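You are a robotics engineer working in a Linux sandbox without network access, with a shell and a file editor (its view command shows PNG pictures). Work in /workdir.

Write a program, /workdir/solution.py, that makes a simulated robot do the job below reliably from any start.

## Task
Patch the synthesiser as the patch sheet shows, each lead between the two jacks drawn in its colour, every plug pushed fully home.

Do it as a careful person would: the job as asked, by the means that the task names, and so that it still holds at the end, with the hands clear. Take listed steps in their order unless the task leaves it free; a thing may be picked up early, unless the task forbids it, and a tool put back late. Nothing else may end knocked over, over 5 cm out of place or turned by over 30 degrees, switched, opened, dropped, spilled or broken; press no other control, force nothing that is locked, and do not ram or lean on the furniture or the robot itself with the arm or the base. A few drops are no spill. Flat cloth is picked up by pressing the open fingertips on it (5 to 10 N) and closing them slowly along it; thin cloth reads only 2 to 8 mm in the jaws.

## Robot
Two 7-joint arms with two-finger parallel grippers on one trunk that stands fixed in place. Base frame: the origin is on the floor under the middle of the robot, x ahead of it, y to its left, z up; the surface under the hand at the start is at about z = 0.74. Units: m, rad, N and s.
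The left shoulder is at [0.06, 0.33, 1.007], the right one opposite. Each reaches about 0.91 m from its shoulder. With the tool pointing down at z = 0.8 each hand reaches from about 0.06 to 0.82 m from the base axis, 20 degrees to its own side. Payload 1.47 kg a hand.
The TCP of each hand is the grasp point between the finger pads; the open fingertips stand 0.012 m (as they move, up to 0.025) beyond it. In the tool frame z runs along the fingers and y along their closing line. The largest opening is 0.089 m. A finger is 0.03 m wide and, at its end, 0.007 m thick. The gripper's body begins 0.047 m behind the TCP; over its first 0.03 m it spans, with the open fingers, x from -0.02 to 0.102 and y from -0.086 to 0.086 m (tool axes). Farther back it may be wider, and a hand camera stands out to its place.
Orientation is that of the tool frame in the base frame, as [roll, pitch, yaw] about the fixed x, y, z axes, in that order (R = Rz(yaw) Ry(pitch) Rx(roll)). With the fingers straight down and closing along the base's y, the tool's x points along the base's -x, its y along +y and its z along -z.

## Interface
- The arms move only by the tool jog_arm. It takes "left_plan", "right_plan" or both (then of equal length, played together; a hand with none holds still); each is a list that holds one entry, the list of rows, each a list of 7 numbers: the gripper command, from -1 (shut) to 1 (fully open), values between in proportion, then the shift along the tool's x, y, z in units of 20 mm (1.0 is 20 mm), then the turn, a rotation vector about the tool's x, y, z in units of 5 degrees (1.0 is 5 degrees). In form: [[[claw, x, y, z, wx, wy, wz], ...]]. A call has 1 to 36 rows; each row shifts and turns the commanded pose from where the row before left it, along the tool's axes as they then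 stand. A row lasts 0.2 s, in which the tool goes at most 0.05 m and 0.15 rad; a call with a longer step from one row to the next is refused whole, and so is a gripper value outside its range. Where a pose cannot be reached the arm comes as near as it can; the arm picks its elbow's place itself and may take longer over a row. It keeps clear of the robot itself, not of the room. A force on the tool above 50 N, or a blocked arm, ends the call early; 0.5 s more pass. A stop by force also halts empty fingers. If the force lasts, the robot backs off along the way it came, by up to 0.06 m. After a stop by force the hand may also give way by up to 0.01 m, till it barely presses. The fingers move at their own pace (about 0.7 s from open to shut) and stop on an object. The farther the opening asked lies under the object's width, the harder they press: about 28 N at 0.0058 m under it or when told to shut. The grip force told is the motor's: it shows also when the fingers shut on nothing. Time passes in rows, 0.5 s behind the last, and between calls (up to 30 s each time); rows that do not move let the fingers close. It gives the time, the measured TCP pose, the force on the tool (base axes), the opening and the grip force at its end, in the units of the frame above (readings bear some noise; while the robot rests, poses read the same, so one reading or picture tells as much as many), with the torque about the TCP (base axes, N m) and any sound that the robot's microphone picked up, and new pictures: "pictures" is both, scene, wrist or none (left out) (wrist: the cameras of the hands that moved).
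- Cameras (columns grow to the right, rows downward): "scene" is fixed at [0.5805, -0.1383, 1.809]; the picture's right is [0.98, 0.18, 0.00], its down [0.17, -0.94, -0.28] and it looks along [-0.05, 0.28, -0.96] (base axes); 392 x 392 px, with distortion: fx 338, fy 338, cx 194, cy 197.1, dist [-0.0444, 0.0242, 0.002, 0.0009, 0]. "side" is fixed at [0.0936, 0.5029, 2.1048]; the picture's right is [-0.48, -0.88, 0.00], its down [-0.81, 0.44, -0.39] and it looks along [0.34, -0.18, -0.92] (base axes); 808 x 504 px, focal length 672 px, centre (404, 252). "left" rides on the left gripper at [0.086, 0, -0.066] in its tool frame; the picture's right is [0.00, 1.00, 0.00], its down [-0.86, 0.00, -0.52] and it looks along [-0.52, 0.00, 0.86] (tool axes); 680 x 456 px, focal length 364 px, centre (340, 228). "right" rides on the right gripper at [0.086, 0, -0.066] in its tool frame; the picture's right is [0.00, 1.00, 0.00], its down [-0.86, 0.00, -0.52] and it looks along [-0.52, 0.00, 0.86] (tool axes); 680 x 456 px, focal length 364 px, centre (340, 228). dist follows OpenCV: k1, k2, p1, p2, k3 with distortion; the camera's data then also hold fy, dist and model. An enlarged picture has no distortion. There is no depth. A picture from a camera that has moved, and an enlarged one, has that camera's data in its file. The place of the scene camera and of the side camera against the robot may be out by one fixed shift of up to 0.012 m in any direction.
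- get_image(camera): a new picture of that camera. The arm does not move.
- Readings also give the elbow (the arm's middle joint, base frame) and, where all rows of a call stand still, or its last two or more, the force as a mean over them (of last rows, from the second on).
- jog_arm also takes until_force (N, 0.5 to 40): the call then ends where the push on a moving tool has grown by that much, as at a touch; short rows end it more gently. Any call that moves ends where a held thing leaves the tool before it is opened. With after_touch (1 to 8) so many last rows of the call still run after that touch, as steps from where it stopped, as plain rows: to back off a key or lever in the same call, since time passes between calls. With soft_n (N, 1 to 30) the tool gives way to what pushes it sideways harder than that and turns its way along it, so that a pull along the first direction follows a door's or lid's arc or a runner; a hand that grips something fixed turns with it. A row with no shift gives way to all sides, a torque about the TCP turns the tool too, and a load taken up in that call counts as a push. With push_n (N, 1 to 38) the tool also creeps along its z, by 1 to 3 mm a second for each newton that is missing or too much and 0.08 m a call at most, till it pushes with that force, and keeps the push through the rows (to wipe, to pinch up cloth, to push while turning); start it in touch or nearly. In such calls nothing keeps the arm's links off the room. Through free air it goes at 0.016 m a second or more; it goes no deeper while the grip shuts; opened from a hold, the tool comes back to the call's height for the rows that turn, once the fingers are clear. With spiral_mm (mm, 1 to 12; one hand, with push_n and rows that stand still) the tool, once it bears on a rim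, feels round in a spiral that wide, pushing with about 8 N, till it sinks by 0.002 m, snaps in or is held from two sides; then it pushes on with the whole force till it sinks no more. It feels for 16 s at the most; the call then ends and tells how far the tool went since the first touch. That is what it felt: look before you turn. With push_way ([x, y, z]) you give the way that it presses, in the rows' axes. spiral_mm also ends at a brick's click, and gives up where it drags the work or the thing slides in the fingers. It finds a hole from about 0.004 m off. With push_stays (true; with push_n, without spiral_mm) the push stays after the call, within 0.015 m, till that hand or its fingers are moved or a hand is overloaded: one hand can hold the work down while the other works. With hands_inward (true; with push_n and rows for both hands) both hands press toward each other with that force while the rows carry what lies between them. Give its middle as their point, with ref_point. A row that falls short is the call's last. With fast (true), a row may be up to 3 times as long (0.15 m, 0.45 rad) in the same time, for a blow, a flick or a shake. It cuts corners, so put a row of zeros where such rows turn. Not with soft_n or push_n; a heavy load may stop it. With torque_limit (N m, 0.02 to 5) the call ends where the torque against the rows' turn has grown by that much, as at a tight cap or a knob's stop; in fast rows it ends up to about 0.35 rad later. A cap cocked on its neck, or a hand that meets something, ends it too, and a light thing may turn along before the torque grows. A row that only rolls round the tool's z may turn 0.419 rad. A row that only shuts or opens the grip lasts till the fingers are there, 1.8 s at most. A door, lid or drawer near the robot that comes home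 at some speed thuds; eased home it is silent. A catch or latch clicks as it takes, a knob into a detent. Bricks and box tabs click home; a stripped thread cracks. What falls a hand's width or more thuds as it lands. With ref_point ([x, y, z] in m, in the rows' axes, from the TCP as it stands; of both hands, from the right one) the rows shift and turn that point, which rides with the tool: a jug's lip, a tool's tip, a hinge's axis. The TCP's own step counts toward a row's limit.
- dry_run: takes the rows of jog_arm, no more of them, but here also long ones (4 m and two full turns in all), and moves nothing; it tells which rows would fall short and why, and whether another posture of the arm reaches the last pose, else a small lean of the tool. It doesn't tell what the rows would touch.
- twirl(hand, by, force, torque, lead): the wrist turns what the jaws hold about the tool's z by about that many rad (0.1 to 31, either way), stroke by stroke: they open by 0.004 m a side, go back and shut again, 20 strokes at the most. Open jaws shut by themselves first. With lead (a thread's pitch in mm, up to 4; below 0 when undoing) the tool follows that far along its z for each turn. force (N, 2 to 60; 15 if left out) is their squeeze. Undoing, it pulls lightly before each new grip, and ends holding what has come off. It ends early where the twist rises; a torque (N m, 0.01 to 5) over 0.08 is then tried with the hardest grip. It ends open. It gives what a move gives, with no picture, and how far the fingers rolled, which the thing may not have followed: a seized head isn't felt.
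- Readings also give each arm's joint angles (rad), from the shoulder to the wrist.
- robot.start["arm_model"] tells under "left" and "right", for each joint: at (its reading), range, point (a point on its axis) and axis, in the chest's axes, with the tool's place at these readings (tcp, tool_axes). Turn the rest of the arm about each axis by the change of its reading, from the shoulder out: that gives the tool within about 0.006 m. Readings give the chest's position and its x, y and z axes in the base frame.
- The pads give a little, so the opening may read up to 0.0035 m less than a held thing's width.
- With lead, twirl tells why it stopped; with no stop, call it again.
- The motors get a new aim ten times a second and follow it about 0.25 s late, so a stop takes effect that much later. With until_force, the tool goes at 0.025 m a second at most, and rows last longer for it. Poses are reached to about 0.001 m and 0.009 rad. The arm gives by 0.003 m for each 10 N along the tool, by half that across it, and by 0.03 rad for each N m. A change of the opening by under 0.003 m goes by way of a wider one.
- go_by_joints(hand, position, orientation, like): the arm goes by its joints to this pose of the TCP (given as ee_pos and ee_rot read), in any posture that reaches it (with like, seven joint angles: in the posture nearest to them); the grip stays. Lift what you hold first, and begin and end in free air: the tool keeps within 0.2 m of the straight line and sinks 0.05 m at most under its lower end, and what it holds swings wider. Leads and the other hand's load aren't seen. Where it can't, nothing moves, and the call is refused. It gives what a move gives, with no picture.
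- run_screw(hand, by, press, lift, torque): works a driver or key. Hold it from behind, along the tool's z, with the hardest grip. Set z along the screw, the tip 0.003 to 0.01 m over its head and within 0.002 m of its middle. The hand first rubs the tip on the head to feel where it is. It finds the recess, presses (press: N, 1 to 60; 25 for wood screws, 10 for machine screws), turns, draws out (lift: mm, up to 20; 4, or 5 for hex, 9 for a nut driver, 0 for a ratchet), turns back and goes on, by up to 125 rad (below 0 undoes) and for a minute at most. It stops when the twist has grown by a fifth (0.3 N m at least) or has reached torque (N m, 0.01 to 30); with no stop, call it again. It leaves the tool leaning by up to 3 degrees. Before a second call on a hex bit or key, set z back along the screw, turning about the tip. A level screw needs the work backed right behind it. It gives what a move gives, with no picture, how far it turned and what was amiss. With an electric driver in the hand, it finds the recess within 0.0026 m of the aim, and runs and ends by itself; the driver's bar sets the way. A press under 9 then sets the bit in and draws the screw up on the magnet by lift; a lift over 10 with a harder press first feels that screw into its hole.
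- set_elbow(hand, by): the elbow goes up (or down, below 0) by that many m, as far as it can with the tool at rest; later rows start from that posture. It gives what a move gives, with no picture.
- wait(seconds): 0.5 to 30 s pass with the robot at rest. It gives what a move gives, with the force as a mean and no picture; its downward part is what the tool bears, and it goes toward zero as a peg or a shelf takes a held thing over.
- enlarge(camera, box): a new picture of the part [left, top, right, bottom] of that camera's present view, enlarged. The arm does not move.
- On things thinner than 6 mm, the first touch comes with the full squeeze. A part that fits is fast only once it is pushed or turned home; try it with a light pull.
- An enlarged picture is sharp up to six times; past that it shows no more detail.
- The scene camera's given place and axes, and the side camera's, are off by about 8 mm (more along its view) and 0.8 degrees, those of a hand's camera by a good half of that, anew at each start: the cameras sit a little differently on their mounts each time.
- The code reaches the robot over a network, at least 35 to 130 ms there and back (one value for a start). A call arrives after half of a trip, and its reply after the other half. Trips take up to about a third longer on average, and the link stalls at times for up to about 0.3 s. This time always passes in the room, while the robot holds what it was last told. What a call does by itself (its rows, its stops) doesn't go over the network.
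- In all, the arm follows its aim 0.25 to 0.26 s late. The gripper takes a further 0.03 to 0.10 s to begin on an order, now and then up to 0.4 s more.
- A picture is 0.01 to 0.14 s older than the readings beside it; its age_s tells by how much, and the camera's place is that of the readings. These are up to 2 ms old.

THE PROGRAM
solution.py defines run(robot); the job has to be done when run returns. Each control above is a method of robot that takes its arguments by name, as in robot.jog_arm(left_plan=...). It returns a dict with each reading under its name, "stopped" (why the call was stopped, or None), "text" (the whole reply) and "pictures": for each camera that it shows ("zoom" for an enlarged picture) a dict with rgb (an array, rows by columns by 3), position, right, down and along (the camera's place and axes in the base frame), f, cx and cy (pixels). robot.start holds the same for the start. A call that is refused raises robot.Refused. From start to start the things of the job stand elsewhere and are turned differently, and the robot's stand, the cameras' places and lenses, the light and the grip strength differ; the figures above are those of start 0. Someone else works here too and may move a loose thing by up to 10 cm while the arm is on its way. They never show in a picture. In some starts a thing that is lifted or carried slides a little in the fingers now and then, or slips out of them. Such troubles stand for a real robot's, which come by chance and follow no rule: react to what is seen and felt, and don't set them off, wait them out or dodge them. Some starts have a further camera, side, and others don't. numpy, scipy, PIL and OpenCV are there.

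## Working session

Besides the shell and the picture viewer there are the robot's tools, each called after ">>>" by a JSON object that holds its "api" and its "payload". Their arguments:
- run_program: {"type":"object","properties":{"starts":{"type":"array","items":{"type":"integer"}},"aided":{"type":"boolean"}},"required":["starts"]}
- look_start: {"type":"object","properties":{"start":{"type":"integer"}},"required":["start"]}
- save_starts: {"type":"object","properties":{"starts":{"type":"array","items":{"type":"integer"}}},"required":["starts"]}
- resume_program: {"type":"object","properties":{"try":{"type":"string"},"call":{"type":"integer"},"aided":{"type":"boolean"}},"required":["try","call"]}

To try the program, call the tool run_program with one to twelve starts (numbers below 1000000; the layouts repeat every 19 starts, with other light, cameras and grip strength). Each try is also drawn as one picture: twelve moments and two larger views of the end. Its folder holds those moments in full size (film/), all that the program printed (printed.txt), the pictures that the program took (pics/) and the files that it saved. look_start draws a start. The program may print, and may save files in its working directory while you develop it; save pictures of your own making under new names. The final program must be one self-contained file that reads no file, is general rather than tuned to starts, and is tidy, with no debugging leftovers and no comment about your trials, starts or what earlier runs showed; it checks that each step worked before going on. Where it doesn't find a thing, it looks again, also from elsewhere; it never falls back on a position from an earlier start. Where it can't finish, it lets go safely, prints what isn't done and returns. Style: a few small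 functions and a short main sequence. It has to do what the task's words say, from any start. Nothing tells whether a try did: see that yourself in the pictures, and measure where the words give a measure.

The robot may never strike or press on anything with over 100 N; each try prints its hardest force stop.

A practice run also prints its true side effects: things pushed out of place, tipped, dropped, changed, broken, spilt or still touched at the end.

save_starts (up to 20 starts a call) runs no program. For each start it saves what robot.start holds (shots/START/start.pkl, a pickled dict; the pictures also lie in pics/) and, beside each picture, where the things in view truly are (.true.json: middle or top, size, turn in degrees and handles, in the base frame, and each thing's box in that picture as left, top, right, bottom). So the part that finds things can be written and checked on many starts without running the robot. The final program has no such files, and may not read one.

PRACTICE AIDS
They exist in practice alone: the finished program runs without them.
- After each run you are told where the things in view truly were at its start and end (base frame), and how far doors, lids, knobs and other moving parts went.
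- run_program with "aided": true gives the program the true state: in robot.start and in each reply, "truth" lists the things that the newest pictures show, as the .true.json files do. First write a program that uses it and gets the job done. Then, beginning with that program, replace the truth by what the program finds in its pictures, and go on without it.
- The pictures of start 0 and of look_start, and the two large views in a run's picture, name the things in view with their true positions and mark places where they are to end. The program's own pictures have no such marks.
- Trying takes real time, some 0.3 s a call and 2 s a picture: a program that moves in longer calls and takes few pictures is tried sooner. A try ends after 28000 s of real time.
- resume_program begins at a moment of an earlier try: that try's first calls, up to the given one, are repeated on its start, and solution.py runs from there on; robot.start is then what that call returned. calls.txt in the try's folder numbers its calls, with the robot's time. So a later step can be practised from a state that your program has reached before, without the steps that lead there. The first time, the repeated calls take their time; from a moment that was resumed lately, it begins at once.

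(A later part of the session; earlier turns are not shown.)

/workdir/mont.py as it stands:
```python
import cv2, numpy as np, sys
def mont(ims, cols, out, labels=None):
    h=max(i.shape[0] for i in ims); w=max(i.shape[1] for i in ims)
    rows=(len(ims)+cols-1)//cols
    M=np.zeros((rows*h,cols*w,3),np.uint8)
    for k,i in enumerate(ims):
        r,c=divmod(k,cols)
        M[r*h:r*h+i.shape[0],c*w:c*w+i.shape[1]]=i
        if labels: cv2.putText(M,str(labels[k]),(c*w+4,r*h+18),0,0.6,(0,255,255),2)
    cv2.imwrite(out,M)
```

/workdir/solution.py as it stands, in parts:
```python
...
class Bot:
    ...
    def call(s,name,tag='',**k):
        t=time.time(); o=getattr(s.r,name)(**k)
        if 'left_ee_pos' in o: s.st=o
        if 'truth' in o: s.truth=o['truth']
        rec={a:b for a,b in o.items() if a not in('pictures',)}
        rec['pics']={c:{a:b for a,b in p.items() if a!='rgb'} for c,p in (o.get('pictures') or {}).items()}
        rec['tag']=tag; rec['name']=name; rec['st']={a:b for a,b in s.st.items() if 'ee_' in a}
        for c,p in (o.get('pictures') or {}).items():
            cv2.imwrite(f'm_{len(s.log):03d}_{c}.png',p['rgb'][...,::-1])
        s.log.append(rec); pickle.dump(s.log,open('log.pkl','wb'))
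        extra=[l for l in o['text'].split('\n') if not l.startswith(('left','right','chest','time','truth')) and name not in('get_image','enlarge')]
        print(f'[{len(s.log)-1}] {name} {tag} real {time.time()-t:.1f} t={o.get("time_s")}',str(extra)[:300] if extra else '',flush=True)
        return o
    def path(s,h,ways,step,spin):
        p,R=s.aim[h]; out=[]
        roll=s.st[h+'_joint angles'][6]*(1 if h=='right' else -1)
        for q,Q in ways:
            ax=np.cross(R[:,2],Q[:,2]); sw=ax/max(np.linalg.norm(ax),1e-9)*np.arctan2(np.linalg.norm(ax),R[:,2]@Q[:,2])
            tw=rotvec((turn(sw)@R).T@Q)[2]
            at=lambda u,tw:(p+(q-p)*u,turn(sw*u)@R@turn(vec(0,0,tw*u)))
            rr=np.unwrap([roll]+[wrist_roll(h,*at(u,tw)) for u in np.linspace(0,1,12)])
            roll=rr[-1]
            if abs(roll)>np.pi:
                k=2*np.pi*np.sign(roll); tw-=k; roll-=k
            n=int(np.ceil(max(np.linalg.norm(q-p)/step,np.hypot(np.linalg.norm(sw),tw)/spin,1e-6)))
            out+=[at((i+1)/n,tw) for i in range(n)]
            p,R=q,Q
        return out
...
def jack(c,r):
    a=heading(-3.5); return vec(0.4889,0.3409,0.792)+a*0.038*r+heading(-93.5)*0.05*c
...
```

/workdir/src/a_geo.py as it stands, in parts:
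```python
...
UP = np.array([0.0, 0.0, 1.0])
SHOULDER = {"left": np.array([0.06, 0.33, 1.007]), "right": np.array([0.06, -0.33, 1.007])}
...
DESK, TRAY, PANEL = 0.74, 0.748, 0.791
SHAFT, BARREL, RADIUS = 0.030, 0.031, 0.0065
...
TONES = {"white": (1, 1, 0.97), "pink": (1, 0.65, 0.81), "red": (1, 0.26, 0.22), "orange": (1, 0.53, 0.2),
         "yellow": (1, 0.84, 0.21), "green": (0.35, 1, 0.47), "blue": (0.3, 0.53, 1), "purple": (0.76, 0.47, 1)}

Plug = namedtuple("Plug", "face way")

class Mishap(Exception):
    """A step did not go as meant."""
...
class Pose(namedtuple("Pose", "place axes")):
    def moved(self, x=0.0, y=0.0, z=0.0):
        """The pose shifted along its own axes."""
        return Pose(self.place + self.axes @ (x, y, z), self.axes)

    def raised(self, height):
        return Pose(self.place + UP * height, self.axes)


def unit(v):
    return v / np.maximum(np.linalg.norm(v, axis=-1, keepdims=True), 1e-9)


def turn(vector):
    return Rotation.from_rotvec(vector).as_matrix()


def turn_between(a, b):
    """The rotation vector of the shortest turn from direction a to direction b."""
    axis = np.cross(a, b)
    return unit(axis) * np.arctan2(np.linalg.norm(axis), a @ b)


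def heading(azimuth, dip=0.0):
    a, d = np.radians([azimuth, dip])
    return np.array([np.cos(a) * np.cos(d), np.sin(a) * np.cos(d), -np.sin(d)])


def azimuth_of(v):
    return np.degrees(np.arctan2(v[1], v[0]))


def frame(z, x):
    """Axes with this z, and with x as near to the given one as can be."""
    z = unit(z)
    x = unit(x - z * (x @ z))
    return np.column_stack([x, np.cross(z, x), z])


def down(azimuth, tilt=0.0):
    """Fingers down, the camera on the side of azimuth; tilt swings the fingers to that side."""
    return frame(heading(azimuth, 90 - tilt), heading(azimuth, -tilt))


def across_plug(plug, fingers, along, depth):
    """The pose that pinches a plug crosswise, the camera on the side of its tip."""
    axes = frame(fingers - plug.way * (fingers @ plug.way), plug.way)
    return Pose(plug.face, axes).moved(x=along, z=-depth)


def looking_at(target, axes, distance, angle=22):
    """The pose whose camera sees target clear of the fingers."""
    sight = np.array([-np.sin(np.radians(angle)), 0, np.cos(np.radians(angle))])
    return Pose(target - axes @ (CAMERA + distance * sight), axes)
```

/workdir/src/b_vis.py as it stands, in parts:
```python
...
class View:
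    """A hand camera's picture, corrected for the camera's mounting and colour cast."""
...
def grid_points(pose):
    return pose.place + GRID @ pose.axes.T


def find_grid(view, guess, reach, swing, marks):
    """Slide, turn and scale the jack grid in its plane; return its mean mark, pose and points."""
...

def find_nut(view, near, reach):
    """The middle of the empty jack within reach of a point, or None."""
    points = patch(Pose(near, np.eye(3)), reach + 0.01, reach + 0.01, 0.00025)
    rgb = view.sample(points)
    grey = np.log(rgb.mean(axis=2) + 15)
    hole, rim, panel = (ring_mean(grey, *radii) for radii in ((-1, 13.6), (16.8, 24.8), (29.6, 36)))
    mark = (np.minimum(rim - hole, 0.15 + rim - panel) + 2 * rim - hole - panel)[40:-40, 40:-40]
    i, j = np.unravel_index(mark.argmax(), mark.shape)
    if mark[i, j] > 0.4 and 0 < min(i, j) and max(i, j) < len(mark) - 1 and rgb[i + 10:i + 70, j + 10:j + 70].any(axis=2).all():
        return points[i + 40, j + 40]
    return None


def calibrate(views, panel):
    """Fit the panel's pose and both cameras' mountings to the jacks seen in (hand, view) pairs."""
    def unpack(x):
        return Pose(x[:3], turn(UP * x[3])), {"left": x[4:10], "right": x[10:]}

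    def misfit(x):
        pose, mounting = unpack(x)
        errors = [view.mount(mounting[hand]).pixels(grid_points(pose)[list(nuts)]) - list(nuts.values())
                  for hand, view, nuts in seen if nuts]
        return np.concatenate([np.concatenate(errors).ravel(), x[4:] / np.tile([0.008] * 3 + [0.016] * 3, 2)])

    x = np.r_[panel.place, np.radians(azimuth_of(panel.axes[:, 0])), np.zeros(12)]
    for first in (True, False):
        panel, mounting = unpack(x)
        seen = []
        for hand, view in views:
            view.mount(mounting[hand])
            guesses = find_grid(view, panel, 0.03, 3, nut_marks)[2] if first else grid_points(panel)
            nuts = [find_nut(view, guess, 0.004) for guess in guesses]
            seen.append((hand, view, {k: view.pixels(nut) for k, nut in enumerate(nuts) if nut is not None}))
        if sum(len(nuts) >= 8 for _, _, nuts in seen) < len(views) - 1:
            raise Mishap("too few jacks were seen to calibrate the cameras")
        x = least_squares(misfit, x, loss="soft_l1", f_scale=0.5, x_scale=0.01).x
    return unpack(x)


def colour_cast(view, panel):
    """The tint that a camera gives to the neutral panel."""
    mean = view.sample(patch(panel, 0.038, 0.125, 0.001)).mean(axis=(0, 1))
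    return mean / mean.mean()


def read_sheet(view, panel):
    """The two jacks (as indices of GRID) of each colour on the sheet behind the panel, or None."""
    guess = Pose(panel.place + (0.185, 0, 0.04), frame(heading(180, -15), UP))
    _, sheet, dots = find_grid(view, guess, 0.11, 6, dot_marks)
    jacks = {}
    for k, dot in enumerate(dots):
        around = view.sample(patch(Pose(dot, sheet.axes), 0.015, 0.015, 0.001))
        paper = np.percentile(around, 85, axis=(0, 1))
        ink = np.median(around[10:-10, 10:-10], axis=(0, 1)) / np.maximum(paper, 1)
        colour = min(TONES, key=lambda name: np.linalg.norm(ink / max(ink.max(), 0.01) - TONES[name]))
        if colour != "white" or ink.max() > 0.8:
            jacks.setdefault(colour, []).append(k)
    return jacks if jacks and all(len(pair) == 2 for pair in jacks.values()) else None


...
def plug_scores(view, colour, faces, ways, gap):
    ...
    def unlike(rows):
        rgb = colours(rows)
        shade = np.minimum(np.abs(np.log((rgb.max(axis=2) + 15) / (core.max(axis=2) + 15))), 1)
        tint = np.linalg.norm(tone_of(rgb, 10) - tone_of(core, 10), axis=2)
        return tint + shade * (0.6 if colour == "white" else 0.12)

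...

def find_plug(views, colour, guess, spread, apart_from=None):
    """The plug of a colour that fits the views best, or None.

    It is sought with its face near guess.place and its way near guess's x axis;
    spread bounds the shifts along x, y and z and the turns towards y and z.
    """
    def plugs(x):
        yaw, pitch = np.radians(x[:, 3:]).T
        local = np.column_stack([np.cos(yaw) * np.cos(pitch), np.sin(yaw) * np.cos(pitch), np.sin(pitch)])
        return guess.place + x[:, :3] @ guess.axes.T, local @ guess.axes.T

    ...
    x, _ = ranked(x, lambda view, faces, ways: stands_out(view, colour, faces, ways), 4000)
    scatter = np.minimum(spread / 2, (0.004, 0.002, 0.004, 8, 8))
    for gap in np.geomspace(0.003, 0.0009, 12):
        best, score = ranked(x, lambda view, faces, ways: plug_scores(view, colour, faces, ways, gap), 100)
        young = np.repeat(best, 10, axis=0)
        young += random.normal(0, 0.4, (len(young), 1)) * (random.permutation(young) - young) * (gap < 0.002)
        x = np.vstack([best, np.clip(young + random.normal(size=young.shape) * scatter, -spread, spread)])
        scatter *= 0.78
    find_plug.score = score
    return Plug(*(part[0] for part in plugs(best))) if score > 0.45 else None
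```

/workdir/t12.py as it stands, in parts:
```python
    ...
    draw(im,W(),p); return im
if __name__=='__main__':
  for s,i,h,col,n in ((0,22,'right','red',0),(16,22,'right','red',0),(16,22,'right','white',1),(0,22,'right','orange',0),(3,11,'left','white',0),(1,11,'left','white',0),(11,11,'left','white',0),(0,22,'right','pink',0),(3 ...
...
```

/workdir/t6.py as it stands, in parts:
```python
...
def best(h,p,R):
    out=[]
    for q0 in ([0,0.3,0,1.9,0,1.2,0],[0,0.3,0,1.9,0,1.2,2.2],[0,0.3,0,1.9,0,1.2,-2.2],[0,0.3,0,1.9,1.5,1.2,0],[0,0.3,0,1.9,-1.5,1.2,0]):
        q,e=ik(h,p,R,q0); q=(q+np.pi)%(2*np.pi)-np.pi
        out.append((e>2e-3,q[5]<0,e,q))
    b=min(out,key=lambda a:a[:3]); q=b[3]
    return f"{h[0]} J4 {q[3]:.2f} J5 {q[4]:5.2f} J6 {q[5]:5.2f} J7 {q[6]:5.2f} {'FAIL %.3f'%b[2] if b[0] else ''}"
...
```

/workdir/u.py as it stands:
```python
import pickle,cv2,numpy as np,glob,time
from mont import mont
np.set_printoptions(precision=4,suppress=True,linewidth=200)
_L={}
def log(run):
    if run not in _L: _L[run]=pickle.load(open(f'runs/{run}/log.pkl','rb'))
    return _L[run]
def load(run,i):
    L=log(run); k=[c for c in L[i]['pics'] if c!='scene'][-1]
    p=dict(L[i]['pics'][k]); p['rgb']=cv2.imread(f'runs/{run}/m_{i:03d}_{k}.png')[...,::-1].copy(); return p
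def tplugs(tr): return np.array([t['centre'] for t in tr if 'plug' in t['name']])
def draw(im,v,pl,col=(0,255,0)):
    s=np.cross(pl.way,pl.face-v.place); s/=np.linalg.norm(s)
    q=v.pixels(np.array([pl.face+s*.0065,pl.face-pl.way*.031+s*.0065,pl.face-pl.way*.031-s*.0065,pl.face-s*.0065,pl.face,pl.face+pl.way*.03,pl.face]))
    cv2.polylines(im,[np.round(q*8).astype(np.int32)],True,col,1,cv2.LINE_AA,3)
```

```bash
cd /workdir && python3 - <<'E'
s=open('src/b_vis.py').read()
s=s.replace('shade * (0.6 if colour == "white" else 0.12)','shade * (0.1 + 0.55 * min(TONES[colour]) ** 2)')
s=s.replace('''    find_plug.score = score
    return Plug(*(part[0] for part in plugs(best))) if score > 0.45 else None''','''    return Plug(*(part[0] for part in plugs(best)), score)''').replace('"""The plug of a colour that fits the views best, or None.','"""The plug of a colour that fits the views best.')
open('src/b_vis.py','w').write(s)
s=open('src/a_geo.py').read()
s=s.replace('Plug = namedtuple("Plug", "face way")','Plug = namedtuple("Plug", "face way fit", defaults=[1.0])')
open('src/a_geo.py','w').write(s)
E
cat > src/c_arm.py <<'E'

# Moving

def wrist_of(hand, pose):
    return pose.moved(z=-0.247).place - SHOULDER[hand]


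def within_reach(hand, pose):
    """The pose, leant about its grasp point as far as the arm needs to reach it."""
    for _ in range(30):
        wrist = wrist_of(hand, pose)
        along = wrist @ pose.axes[:, 2]
        if np.hypot(along, np.sqrt(wrist @ wrist - along ** 2) - 0.076) < 0.634:
            break
        pose = Pose(pose.place, turn(unit(np.cross(pose.axes[:, 2], wrist)) * 0.03) @ pose.axes)
    return pose


def wrist_roll(hand, pose):
    """Roughly the last joint's angle in this pose; its stops lie near plus and minus pi."""
    bend = np.cross(heading(azimuth_of(wrist_of(hand, pose)), 20), pose.axes[:, 2])
    return np.arctan2(-bend @ pose.axes[:, 0], -bend @ pose.axes[:, 1])


class Leg:
    """A straight move between two poses that rolls the way round which the wrist allows."""

    def __init__(self, hand, start, end, roll):
        self.start, self.shift = start, end.place - start.place
        self.swing = turn_between(start.axes[:, 2], end.axes[:, 2])
        self.twist = Rotation.from_matrix((turn(self.swing) @ start.axes).T @ end.axes).as_rotvec()[2]
        rolls = np.unwrap([roll] + [wrist_roll(hand, self.at(part)) for part in np.linspace(0, 1, 12)])
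        excess = 2 * np.pi * np.round(rolls[-1] / (2 * np.pi))
        self.twist, self.end_roll = self.twist - excess, rolls[-1] - excess

    def at(self, part):
        return Pose(self.start.place + self.shift * part, turn(self.swing * part) @ self.start.axes @ turn(UP * self.twist * part))

    def row_count(self, step, spin):
        return int(max(np.linalg.norm(self.shift) / step, np.hypot(np.linalg.norm(self.swing), self.twist) / spin)) + 1


class Arms:
    """The robot's two hands, with their cameras."""

    def __init__(self, robot):
        self.robot, self.reading = robot, robot.start
        self.opening = {hand: 0.03 for hand in SHOULDER}
        self.mounting = {hand: np.zeros(6) for hand in SHOULDER}
        self.cast = {hand: np.ones(3) for hand in SHOULDER}

    def pose(self, hand):
        return Pose(np.array(self.reading[hand + "_ee_pos"]), Rotation.from_euler("xyz", self.reading[hand + "_ee_rot"]).as_matrix())

    def width(self, hand):
        return self.reading[hand + "_grip_width"]

    def holds(self, hand):
        return self.opening[hand] == 0 and self.width(hand) > 0.002

    def look(self, hand):
        return View(self.robot.get_image(camera=hand)["pictures"][hand], self.mounting[hand], self.cast[hand])

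    def rows(self, goals, step, spin, rest):
        """The rows that take each hand through its goals, in step with the other."""
        paths = {hand: [self.pose(hand)] for hand in goals}
        rolls = {hand: self.reading[hand + "_joint angles"][6] * (1 if hand == "right" else -1) for hand in goals}
        for ends in zip(*goals.values()):
            legs = {hand: Leg(hand, paths[hand][-1], end, rolls[hand]) for hand, end in zip(goals, ends)}
            count = max(leg.row_count(step, spin) for leg in legs.values())
            for hand, leg in legs.items():
                paths[hand] += [leg.at((k + 1) / count) for k in range(count)]
                rolls[hand] = leg.end_roll
        return {hand: [[min(self.opening[hand] / 0.0445 - 1, 1), *((b.place - a.place) @ a.axes / 0.02).tolist(),
                        *(Rotation.from_matrix(a.axes.T @ b.axes).as_rotvec(degrees=True) / 5).tolist()]
                       for a, b in zip(path, path[1:] + path[-1:] * rest)] for hand, path in paths.items()}

    def play(self, rows, **options):
        """Run the rows; return why they were stopped, or None."""
        for first in range(0, len(next(iter(rows.values()))), 36):
            self.reading = self.robot.jog_arm(**{hand + "_plan": [rows[hand][first:first + 36]] for hand in rows}, **options)
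            if self.reading["stopped"]:
                break
        return self.reading["stopped"]

    def move(self, step=0.045, spin=0.25, rest=1, **goals):
        """Take the hands named to a pose, or through a list of poses."""
        goals = {hand: goal if isinstance(goal, list) else [goal] for hand, goal in goals.items()}
        stopped = self.play(self.rows(goals, step, spin, rest), fast=spin > 0.145)
        if stopped:
            raise Mishap(f"a move was stopped: {stopped}")
        for hand, goal in goals.items():
            if np.linalg.norm(self.pose(hand).place - goal[-1].place) > 0.02:
                raise Mishap(f"the {hand} hand fell short of its goal")

    def feel(self, hand, goal, force, step):
        """Move gently till the push has grown by force; tell whether it did."""
        return bool(self.play(self.rows({hand: [goal]}, step, 0.1, 0), until_force=force))

    def grip(self, hand, opening):
        self.opening[hand] = opening
        self.play({hand: [[min(opening / 0.0445 - 1, 1), 0, 0, 0, 0, 0, 0]]})
        return self.width(hand)

E
cat > src/d_job.py <<'E'

# The job

def flat(point):
    return np.array([point[0], point[1], 0.0])


def behind_plug(plug, camera_side):
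    """The pose that holds a barrel from behind, 10 mm of it showing."""
    return Pose(plug.face, frame(plug.way, camera_side)).moved(z=-0.0345)


class Patcher:
    def __init__(self, robot):
        self.arms = Arms(robot)
        self.panel = self.jacks = self.sheet = self.grasp = None
        self.tray_views, self.patched = {}, []

    def spot(self, ahead, left, height):
        """A point given from the middle of the panel, at a height over the floor."""
        return flat(self.panel.place) + (ahead, left, height)

    def rest_pose(self, hand):
        if hand == "left":
            return Pose(self.spot(-0.1, 0.08, 1.06), down(10))
        return Pose(self.spot(-0.02, -0.42, 1.02), down(120))

    def tray_pose(self, hand):
        if hand == "left":
            return within_reach(hand, looking_at(self.spot(0.03, 0.25, TRAY), down(-90, 10), 0.27))
        return within_reach(hand, looking_at(self.spot(0.07, -0.35, TRAY), down(165), 0.27))

    def find_panel(self):
        arms = self.arms
        for x, y in ((0.5, 0.16), (0.56, 0.04), (0.52, 0.28)):
            arms.move(left=Pose(np.array([x, y, 1.08]), down(-160 if y > 0.2 else 180)), right=Pose(np.array([0.5, -0.3, 1.02]), down(160)), spin=0.4)
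            guess = Pose(np.array([x + 0.07, y, PANEL]), np.eye(3))
            fit, self.panel, _ = find_grid(arms.look("left"), guess, 0.14, 20, nut_marks)
            if fit > 0.39:
                return
        raise Mishap("the synthesiser was not found")

    def survey(self):
        """Calibrate both cameras on the jacks, look into the trays and read the sheet."""
        arms, views = self.arms, []
        self.find_panel()
        for hand, left, sights in (("left", 0, ((-143, 0), (-90, 45), (37, 0))), ("right", -0.05, ((-90, -30), (90, 25), (180, 0)))):
            for azimuth, tilt in sights:
                arms.move(**{hand: looking_at(self.spot(0, left, PANEL), down(azimuth, tilt), 0.25)}, spin=0.35, rest=2)
                views.append((hand, arms.look(hand)))
            if hand == "left":
                arms.move(left=self.tray_pose("left"), spin=0.35)
        self.panel, arms.mounting = calibrate(views, self.panel)
        arms.cast = {hand: colour_cast(view, self.panel) for hand, view in views}
        self.jacks = grid_points(self.panel)
        for ahead, left, tilt in ((0.02, -0.01, -45), (0.0, -0.06, -40), (0.03, 0.03, -50)):
            arms.move(right=Pose(self.spot(ahead, left, 0.97), down(175, tilt)), rest=2)
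            self.sheet = read_sheet(arms.look("right"), self.panel)
            if self.sheet:
                break
        else:
            raise Mishap("the patch sheet could not be read")
        arms.move(right=self.tray_pose("right"), rest=2)
        self.tray_views = {hand: arms.look(hand) for hand in SHOULDER}

    def lying_plug(self, view, colour, apart_from=None):
        middle = view.place - view.axes @ (0, -0.15, 1) * (view.place[2] - TRAY) / (view.axes @ (0, -0.15, 1))[2]
        return find_plug([view], colour, Pose(middle + UP * 0.004, np.eye(3)), (0.2, 0.2, 0.006, 180, 0), apart_from)

    def choose_plug(self, hand, view, colour):
        """The plug whose cable, once it has changed hands, will curl away from the left hand's camera."""
        first = self.lying_plug(view, colour)
        second = self.lying_plug(view, colour, first)
        if second.fit < 0.5:
            return first
        on_right = np.cross(second.face - first.face, first.way)[2] > 0
        return first if on_right == (hand == "right") else second

    def pick(self, hand, view, colour):
        """Pinch a lying plug from above (the right hand its shaft, the left its barrel) and lift the lead."""
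        arms = self.arms
        along, thickness = (0.019, 0.0063) if hand == "right" else (-0.022, 0.013)

        def over(plug):
            bearing = azimuth_of(SHOULDER[hand] - plug.face)
            away = (azimuth_of(plug.way) - bearing + (0 if hand == "left" else -12)) % 360
            azimuth = bearing + (np.clip(away, 10, 350) if hand == "left" else 12 + min(away, 338))
            return within_reach(hand, Pose(plug.face + plug.way * along + UP * 0.0195, down(azimuth)))

        plug = self.choose_plug(hand, view, colour)
        if plug.fit < 0.5:
            raise Mishap(f"the {colour} lead was not seen")
        arms.opening[hand] = thickness + 0.017
        arms.move(**{hand: within_reach(hand, over(plug).raised(0.06))}, rest=2)
        plug = find_plug([view, arms.look(hand)], colour, Pose(plug.face, frame(UP, plug.way)), (0.015, 0.012, 0.012, 15, 0))
        if plug.fit < 0.5:
            raise Mishap(f"the {colour} lead is no longer where it was seen")
        arms.move(**{hand: over(plug).raised(0.008)}, step=0.02)
        arms.feel(hand, over(plug).raised(-0.008), 3, 0.002)
        arms.move(**{hand: arms.pose(hand).raised(0.0015)}, rest=0)
        if abs(arms.grip(hand, 0) - thickness) > 0.002:
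            arms.grip(hand, thickness + 0.017)
            arms.move(**{hand: arms.pose(hand).raised(0.06)})
            raise Mishap(f"the {colour} plug was not gripped")

    def handover_place(self, height):
        place = self.spot(0.09, -0.27, height)
        return np.array([min(place[0], 0.68), place[1], height])

    def fetch(self, colour):
        """Bring one plug of a lead into the right hand, held by its shaft."""
        arms = self.arms
        seen = {hand: self.lying_plug(view, colour) for hand, view in self.tray_views.items()}
        hand = max(seen, key=lambda name: seen[name].fit)
        sight = within_reach(hand, looking_at(seen[hand].face, down(-90 if hand == "left" else 160), 0.2))
        other = "left" if hand == "right" else "right"
        arms.move(**{hand: [within_reach(hand, Pose(flat(sight.place) + UP * 1.03, sight.axes)), sight], other: [self.rest_pose(other)] * 2}, spin=0.35, rest=2)
        self.pick(hand, arms.look(hand), colour)
        pose = arms.pose(hand)
        if hand == "right":
            arms.move(right=[within_reach(hand, pose.raised(0.15)), within_reach(hand, pose.raised(0.33))])
        else:
            self.pass_to_right(colour)

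    def pass_to_right(self, colour):
        """Carry the plug over the synthesiser and hand it, tip up, to the right hand."""
        arms, pose = self.arms, self.arms.pose("left")
        meeting = Plug(self.handover_place(1.2) - (0.04, 0, 0), UP)
        carry = across_plug(meeting, heading(-90), -0.022, 0.0195)
        high = Pose(self.spot(0, 0.15, 1.3), carry.axes)
        arms.move(left=[within_reach("left", pose.raised(0.12)), within_reach("left", Pose(flat(pose.place) + UP * 1.12, down(-90, 45))),
                        within_reach("left", high), within_reach("left", Pose(self.spot(0.03, -0.16, 1.28), carry.axes)), carry])
        held = Pose(arms.pose("left").moved(x=0.022, z=0.0195).place, arms.pose("left").axes)
        arms.opening["right"] = 0.04
        arms.move(right=across_plug(Plug(held.place, UP), heading(90), 0.019, 0.08), spin=0.35, rest=2)
        plug = find_plug([arms.look("left"), arms.look("right")], colour, held, (0.012, 0.001, 0.008, 0, 25))
        if plug.fit < 0.3:
            plug = Plug(held.place, held.axes[:, 0])
        arms.move(right=across_plug(plug, -held.axes[:, 2], 0.019, 0.014), step=0.02)
        if abs(arms.grip("right", 0) - 0.0063) > 0.002:
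            arms.grip("right", 0.04)
            raise Mishap(f"the right hand missed the {colour} plug")
        arms.grip("left", 0.04)
        arms.move(left=[arms.pose("left").moved(z=-0.1), Pose(self.spot(-0.1, 0.0, 1.12), down(-60, 20)), self.rest_pose("left")])

    def take(self, colour):
        """With the left hand, take the barrel of the plug that the right hand holds."""
        arms, right = self.arms, self.arms.pose("right")
        camera_side = right.axes[:, 1] * np.sign(right.axes[2, 1])
        guess = right.moved(x=-0.019, z=0.012)
        arms.opening["left"] = 0.04
        watch = behind_plug(Plug(guess.place, right.axes[:, 0]), camera_side).moved(x=0.05, z=-0.04)
        arms.move(left=[watch.moved(x=0.02, z=-0.03), watch], spin=0.35, rest=2)
        plug = find_plug([arms.look("left")], colour, guess, (0.012, 0.0005, 0.02, 0, 30))
        if plug.fit < 0.35:
            raise Mishap(f"the {colour} plug was not seen in the right hand")
        goal = behind_plug(plug, camera_side)
        arms.move(left=[goal.moved(x=0.03, z=-0.003), goal], step=0.015, spin=0.14)
        if abs(arms.grip("left", 0) - 0.013) > 0.002:
            arms.grip("left", 0.04)
            raise Mishap(f"the left hand missed the {colour} plug")
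        left, right = arms.pose("left"), arms.pose("right")
        way = unit(np.cross(left.axes[:, 1], right.axes[:, 1]))
        way *= np.sign(way @ plug.way)
        normals = np.array([left.axes[:, 1], right.axes[:, 1], way])
        face = np.linalg.solve(normals, np.sum(normals * [left.place, right.place, plug.face], axis=1))
        self.grasp = Plug((face - left.place) @ left.axes, way @ left.axes)
        arms.grip("right", 0.035)
        arms.move(right=arms.pose("right").moved(z=-0.09), rest=0)

    def present(self):
        self.arms.move(right=across_plug(Plug(self.handover_place(1.16), heading(0, 20)), heading(90), 0.019, 0.014), spin=0.2)

    def catch(self, colour):
        """With the right hand, catch the shaft of the plug that dangles from the left."""
        arms = self.arms
        hang = behind_plug(Plug(self.handover_place(1.23), heading(0, 10)), UP)
        guess = Pose(hang.place + (-0.04, 0, -0.285), frame(heading(90), -UP))
        arms.opening["right"] = 0.07
        arms.move(left=hang, right=guess.moved(x=0.019, z=-0.09), rest=4)
        plug = find_plug([arms.look("right")], colour, guess, (0.04, 0.059, 0.04, 30, 25))
        if plug.fit < 0.45:
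            raise Mishap(f"the {colour} lead's loose plug was not seen")
        arms.move(right=across_plug(Plug(plug.face, -UP), heading(90), 0.02, 0.05), rest=2)
        plug = find_plug([arms.look("right")], colour, Pose(plug.face, guess.axes), (0.015, 0.03, 0.025, 30, 25))
        if plug.fit < 0.45:
            raise Mishap(f"the {colour} lead's loose plug was lost from sight")
        arms.move(right=across_plug(plug, heading(90), 0.02, 0.008), step=0.02, rest=0)
        if abs(arms.grip("right", 0) - 0.0063) > 0.002:
            arms.grip("right", 0.07)
            raise Mishap(f"the right hand missed the {colour} lead's loose plug")

    def over_jack(self, jack, azimuth, height):
        """The left hand's pose that holds its plug upright with the tip this high over a jack."""
        axes = down(azimuth) @ turn(turn_between(self.grasp.way, UP))
        return Pose(jack + UP * (height + SHAFT) - axes @ self.grasp.face, axes)

    def insert(self, jack, azimuth):
        """Push the left hand's plug home, let go and rise clear."""
        arms = self.arms
        arms.move(left=self.over_jack(jack, azimuth, 0.015), step=0.025, rest=2)
        find_nut(arms.look("left"), jack, 0.004)
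        arms.move(left=self.over_jack(jack, azimuth, 0.005), step=0.01)
        if arms.feel("left", self.over_jack(jack, azimuth, -0.008), 4, 0.003):
            arms.play({"left": [[-1, 0, 0, 0, 0, 0, 0]] * 2}, push_n=12, spiral_mm=6)
        pressed = arms.feel("left", self.over_jack(jack, azimuth, -SHAFT - 0.008), 18, 0.004)
        depth = self.over_jack(jack, azimuth, 0).place[2] - arms.pose("left").place[2]
        if not pressed or depth < SHAFT - 0.005:
            raise Mishap("a plug did not go home")
        arms.grip("left", 0.026)
        pose = arms.pose("left")
        arms.move(left=[pose.raised(0.07), within_reach("left", pose.raised(0.2))], step=0.03)
        arms.look("left")

    def camera_azimuth(self, jack):
        """A side for the left hand's camera over this jack, clear of the leads already in."""
        def room(azimuth):
            camera = jack + heading(azimuth) * 0.08
            return min([np.linalg.norm(a + (b - a) * part - camera) for a, b in self.patched for part in np.linspace(0, 1, 6)], default=1)
        return max((115, 90, 0, -30), key=lambda azimuth: min(room(azimuth), 0.038))

    def patch_lead(self, colour):
        arms = self.arms
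        first, second = self.jacks[self.sheet[colour]]
        self.fetch(colour)
        self.present()
        self.take(colour)
        self.catch(colour)
        azimuth = self.camera_azimuth(first)
        waiting = across_plug(Plug(first + (-0.085, -0.14, 0.13), heading(225, 55)), heading(135), 0.019, 0.01)
        arms.move(left=within_reach("left", self.over_jack(first, azimuth, 0.17)), right=waiting, step=0.035, spin=0.18, rest=0)
        self.insert(first, azimuth)
        self.take(colour)
        arms.move(left=within_reach("left", self.over_jack(second, -60, 0.11)), right=self.rest_pose("right"), step=0.04, spin=0.25, rest=0)
        self.insert(second, -60)
        self.patched.append((first, second))


def run(robot):
    patcher = Patcher(robot)
    patcher.survey()
    for colour in sorted(patcher.sheet, key=lambda name: np.mean([k // 3 - 0.6 * (k % 3) for k in patcher.sheet[name]])):
        patcher.patch_lead(colour)
E
cat > src/z_dbg.py <<'E'


# ---- practice only ----
import pickle as _pk, sys as _sys, time as _tm, traceback as _tb
_LOG=[]
def _who():
    f=_sys._getframe(2); out=[]
    while f:
        n=f.f_code.co_name
        if n in ('_main','run'): break
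        if not n.startswith(('<','_')) and n not in('play',): out.append(n)
        f=f.f_back
    return '.'.join(out[::-1][-3:])
def _save(): _pk.dump(_LOG,open('log.pkl','wb'))
class _Proxy:
    def __init__(s,r): s._r=r; s.start=r.start; s.Refused=r.Refused
    def __getattr__(s,name):
        def _call(**k):
            who=_who(); t=_tm.time()
            try: o=getattr(s._r,name)(**k)
            except Exception as e:
                _LOG.append(dict(name='ERR',who=who,text=name+' '+repr(e),pics={})); raise
            rec={a:b for a,b in o.items() if a!='pictures'}
            rec.update(name=name,who=who,real=_tm.time()-t,opts={a:(len(b[0]) if a.endswith('plan') else b) for a,b in k.items()},pics={})
            for c,p in (o.get('pictures') or {}).items():
                p['index']=len(_LOG); rec['pics'][c]={a:b for a,b in p.items() if a!='rgb'}
                cv2.imwrite(f'm_{len(_LOG):03d}_{c}.png',p['rgb'][...,::-1])
            _LOG.append(rec)
            if len(_LOG)%10==0: _save()
            return o
        return _call
def _plain(x):
    if isinstance(x,View): return ('view',x.picture.get('index'))
    if isinstance(x,(tuple,list)): return [_plain(a) for a in x]
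    if isinstance(x,dict): return {a:_plain(b) for a,b in x.items()}
    return x.__name__ if callable(x) else x
def _spy(name):
    fn=globals()[name]
    def _w(*a,**k):
        who=_who(); t=_tm.process_time(); o=fn(*a,**k)
        if 'calibrate' not in who: _LOG.append(dict(name=name,who=who,args=_plain(a),kw=_plain(k),out=_plain(o),cpu=_tm.process_time()-t,pics={}))
        return o
    globals()[name]=_w
for _n in ('find_plug','find_nut','calibrate','read_sheet','colour_cast'): _spy(_n)
_P=[]
_init=Patcher.__init__
def _pinit(s,r): _init(s,r); _P.append(s)
Patcher.__init__=_pinit
_over=Patcher.insert
def _ins(s,jack,*a,**k):
    _LOG.append(dict(name='note',who='insert',out=_plain((jack,tuple(s.grasp),a)),pics={})); return _over(s,jack,*a,**k)
Patcher.insert=_ins
_minit=Mishap.__init__
def _mi(s,*a): _LOG.append(dict(name='MISHAP',who=_who(),out=a,pics={})); _minit(s,*a)
Mishap.__init__=_mi
class _Enough(BaseException): pass
_lead=Patcher.patch_lead
_LIMIT=99
def _pl(s,*a,**k):
    if len(s.patched)>=_LIMIT: raise _Enough()
    _LOG.append(dict(name='note',who='lead',out=a,pics={})); return _lead(s,*a,**k)
Patcher.patch_lead=_pl
_main=run
def run(robot):
    r=_Proxy(robot)
    try: _main(r)
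    except _Enough: pass
    except Exception as e:
        _LOG.append(dict(name='ERR',who='',text=_tb.format_exc(),pics={})); print('ERR',repr(e)[:200])
    for c in ('left','right'): r.get_image(camera=c)
    r.enlarge(camera='scene',box=[110,110,290,290])
    _save(); print('leads',len(_P[0].patched),'mishaps',sum(x['name']=='MISHAP' for x in _LOG))
E
cat > mk.sh <<'E'
#!/bin/bash
# mk.sh [LIMIT|final]
cd /workdir; cat src/a_geo.py src/b_vis.py src/c_arm.py src/d_job.py > P.py
if [ "$1" = final ]; then cp P.py solution.py; else (cat P.py; sed "s/^_LIMIT=99/_LIMIT=${1:-99}/" src/z_dbg.py) > solution.py; fi
python3 -c "import solution" && wc -l solution.py
E
chmod +x mk.sh; ./mk.sh 2
cat > lg.py <<'E'
# lg.py RUN [from [to]] : compact log
import sys,glob
from u import *
from scipy.spatial.transform import Rotation as Rot
def f(v,n=3): return '('+','.join('%.*f'%(n,x) for x in v)+')'
def line(L,i,run=None):
    r=L[i]; n=r['name']; s=f"{i} {r['who']}"
    if n=='find_plug':
        face,way,fit=r['out']; s+=f" PLUG {r['args'][1]} fit {fit:.2f} {f(face)} way {f(way,2)}"
        tr=L[r['args'][0][-1][1]].get('truth')
        if tr:
            T=tplugs(tr)
            if len(T):
                e=T-(face-.005*way); e=e[np.linalg.norm(e,axis=1).argmin()]*1000
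                if np.linalg.norm(e)<28: s+=' truth-est '+f(e,1)
        return s
    if n=='find_nut': return s+' NUT '+('None' if r['out'] is None else f((r['out']-r['args'][1])*1000,1))
    if n=='calibrate': return s+' CAL '+f(r['out'][0][0],4)
    if n in('read_sheet','note','MISHAP'): return s+' '+n+' '+str(r['out']).replace('array','').replace(' ','')[:200]
    if n=='ERR': return s+' ERR '+r['text'][-600:]
    if n=='colour_cast': return None
    if n in('get_image','enlarge'): return None
    s+=f" t={r['time_s']:.0f} r{r['real']:.0f}"
    hs=[h for h in('left','right') if h+'_plan' in r['opts'] or r['opts'].get('hand')==h]
    for h in hs:
        s+=f" {h[0].upper()}{f(r[h+'_ee_pos'])} w{r[h+'_grip_width']*1000:.1f}"
        F=r[h+'_force']
        if np.linalg.norm(F)>2.5: s+=' F'+f(F,0)
        if '-q' in sys.argv: s+=' q'+f(r[h+'_joint angles'][2:],1)
    ex=[l for l in r['text'].split('\n') if l and not l.startswith(('left','right','chest','time','truth','head'))]
    if ex: s+=' '+' | '.join(ex)[:170]
    return s
if __name__=='__main__':
    a=[x for x in sys.argv[1:] if x!='-q']
    run=glob.glob('runs/'+a[0])[0][5:]; L=log(run)
    lo=int(a[1]) if len(a)>1 else 0; lo=lo if lo>=0 else max(len(L)+lo,0); hi=int(a[2]) if len(a)>2 else len(L)
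    for i in range(lo,min(hi,len(L))):
        s=line(L,i)
        if s: print(s.replace('patch_lead.',''))
E
```

```text
730 solution.py
```

>>> {"api": "run_program", "payload": {"starts": [0,16], "aided": true}}

```text
start 0: the program ran to its end; ended at 68 s after 46 calls; force stops 0; side effects: patch white a is still touched; picture: runs/006_start0/film.png
truly, at the start (base frame, m): synthesiser cable middle [0.718, -0.103, 0.751]; synthesiser cable plug middle [0.617, -0.086, 0.754], turned -90.0 degrees; synthesiser cable plug middle [0.618, -0.12, 0.754], turned -90.0 degrees; synthesiser cable middle [0.6, 0.552, 0.751]; synthesiser cable plug middle [0.584, 0.451, 0.754], turned 0.0 degrees; synthesiser cable plug middle [0.618, 0.451, 0.754], turned 0.0 degrees; synthesiser cable middle [0.719, -0.241, 0.751]; synthesiser cable plug middle [0.618, -0.224, 0.754], turned -90.0 degrees; synthesiser cable plug middle [0.619, -0.258, 0.754], turned -90.0 degrees; synthesiser cable middle [0.462, 0.55, 0.751]; synthesiser cable plug middle [0.446, 0.45, 0.754], turned 0.0 degrees; synthesiser cable plug middle [0.48, 0.45, 0.754], turned 0.0 degrees; synthesiser cable middle [0.669, 0.552, 0.751]; synthesiser cable plug middle [0.653, 0.451, 0.754], turned 0.0 degrees; synthesiser cable plug middle [0.687, 0.452, 0.754], turned 0.0 degrees; synthesiser cable middle [0.719, -0.172, 0.751]
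truly, at the end (base frame, m): synthesiser cable middle [0.541, -0.053, 1.122]; synthesiser cable plug middle [0.603, -0.057, 1.23], turned -7.0 degrees; synthesiser cable plug middle [0.523, -0.045, 0.955], turned -27.0 degrees; synthesiser cable middle [0.6, 0.552, 0.751]; synthesiser cable plug middle [0.584, 0.451, 0.754], turned 0.0 degrees; synthesiser cable plug middle [0.618, 0.451, 0.754], turned 0.0 degrees; synthesiser cable middle [0.719, -0.241, 0.751]; synthesiser cable plug middle [0.618, -0.224, 0.754], turned -90.0 degrees; synthesiser cable plug middle [0.619, -0.258, 0.755], turned -90.0 degrees; synthesiser cable middle [0.462, 0.55, 0.751]; synthesiser cable plug middle [0.446, 0.45, 0.754], turned 0.0 degrees; synthesiser cable plug middle [0.48, 0.45, 0.754], turned 0.0 degrees; synthesiser cable middle [0.669, 0.552, 0.751]; synthesiser cable plug middle [0.653, 0.451, 0.754], turned 0.0 degrees; synthesiser cable plug middle [0.687, 0.452, 0.754], turned 0.0 degrees; synthesiser cable middle [0.719, -0.172, 0.751]
ERR Mishap("the right hand missed the white lead's loose plug")
leads 0 mishaps 1

start 16: the program ran to its end; ended at 62 s after 41 calls; force stops 0; side effects: patch white a is still touched; picture: runs/006_start16/film.png
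truly, at the start (base frame, m): synthesiser cable middle [0.818, -0.201, 0.751]; synthesiser cable plug middle [0.717, -0.184, 0.754], turned -90.0 degrees; synthesiser cable plug middle [0.717, -0.217, 0.754], turned -90.0 degrees; synthesiser cable middle [0.704, 0.453, 0.751]; synthesiser cable plug middle [0.69, 0.352, 0.754], turned 2.0 degrees; synthesiser cable plug middle [0.724, 0.353, 0.754], turned 2.0 degrees; synthesiser cable middle [0.818, -0.339, 0.751]; synthesiser cable plug middle [0.717, -0.322, 0.754], turned -90.0 degrees; synthesiser cable plug middle [0.717, -0.355, 0.754], turned -90.0 degrees; synthesiser cable middle [0.566, 0.449, 0.751]; synthesiser cable plug middle [0.552, 0.348, 0.754], turned 2.0 degrees; synthesiser cable plug middle [0.586, 0.349, 0.754], turned 2.0 degrees; synthesiser cable middle [0.773, 0.455, 0.751]; synthesiser cable plug middle [0.759, 0.354, 0.754], turned 2.0 degrees; synthesiser cable plug middle [0.793, 0.355, 0.754], turned 2.0 degrees; synthesiser cable middle [0.818, -0.27, 0.751]
truly, at the end (base frame, m): synthesiser cable middle [0.744, -0.144, 1.114]; synthesiser cable plug middle [0.663, -0.171, 1.232], turned 161.0 degrees; synthesiser cable plug middle [0.745, -0.131, 0.95], turned 17.0 degrees; synthesiser cable middle [0.704, 0.453, 0.751]; synthesiser cable plug middle [0.69, 0.352, 0.754], turned 2.0 degrees; synthesiser cable plug middle [0.724, 0.353, 0.754], turned 2.0 degrees; synthesiser cable middle [0.818, -0.339, 0.751]; synthesiser cable plug middle [0.717, -0.322, 0.754], turned -90.0 degrees; synthesiser cable plug middle [0.717, -0.355, 0.754], turned -90.0 degrees; synthesiser cable middle [0.566, 0.449, 0.751]; synthesiser cable plug middle [0.552, 0.348, 0.754], turned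 2.0 degrees; synthesiser cable plug middle [0.586, 0.349, 0.754], turned 2.0 degrees; synthesiser cable middle [0.773, 0.455, 0.751]; synthesiser cable plug middle [0.759, 0.354, 0.754], turned 2.0 degrees; synthesiser cable plug middle [0.793, 0.355, 0.754], turned 2.0 degrees; synthesiser cable middle [0.818, -0.27, 0.751]
ERR Mishap("the white lead's loose plug was not seen")
leads 0 mishaps 1
```

```bash
cd /workdir && ls && wc -l src/*.py
```

```text
P.py
cal5.pkl
e1.py
e2.py
e3.py
e4.py
kin.py
lg.py
lib0.py
lib1.py
mk.sh
mont.py
pics
runs
shots
show.py
solution.py
src
start0
t1.py
t10.py
t11.py
t12.py
t2.py
t3.py
t4.py
t5.py
t6.py
t7.py
t8.py
t9.py
u.py
v
vis0.py
   87 src/a_geo.py
  224 src/b_vis.py
  104 src/c_arm.py
  243 src/d_job.py
   72 src/z_dbg.py
  730 total
```

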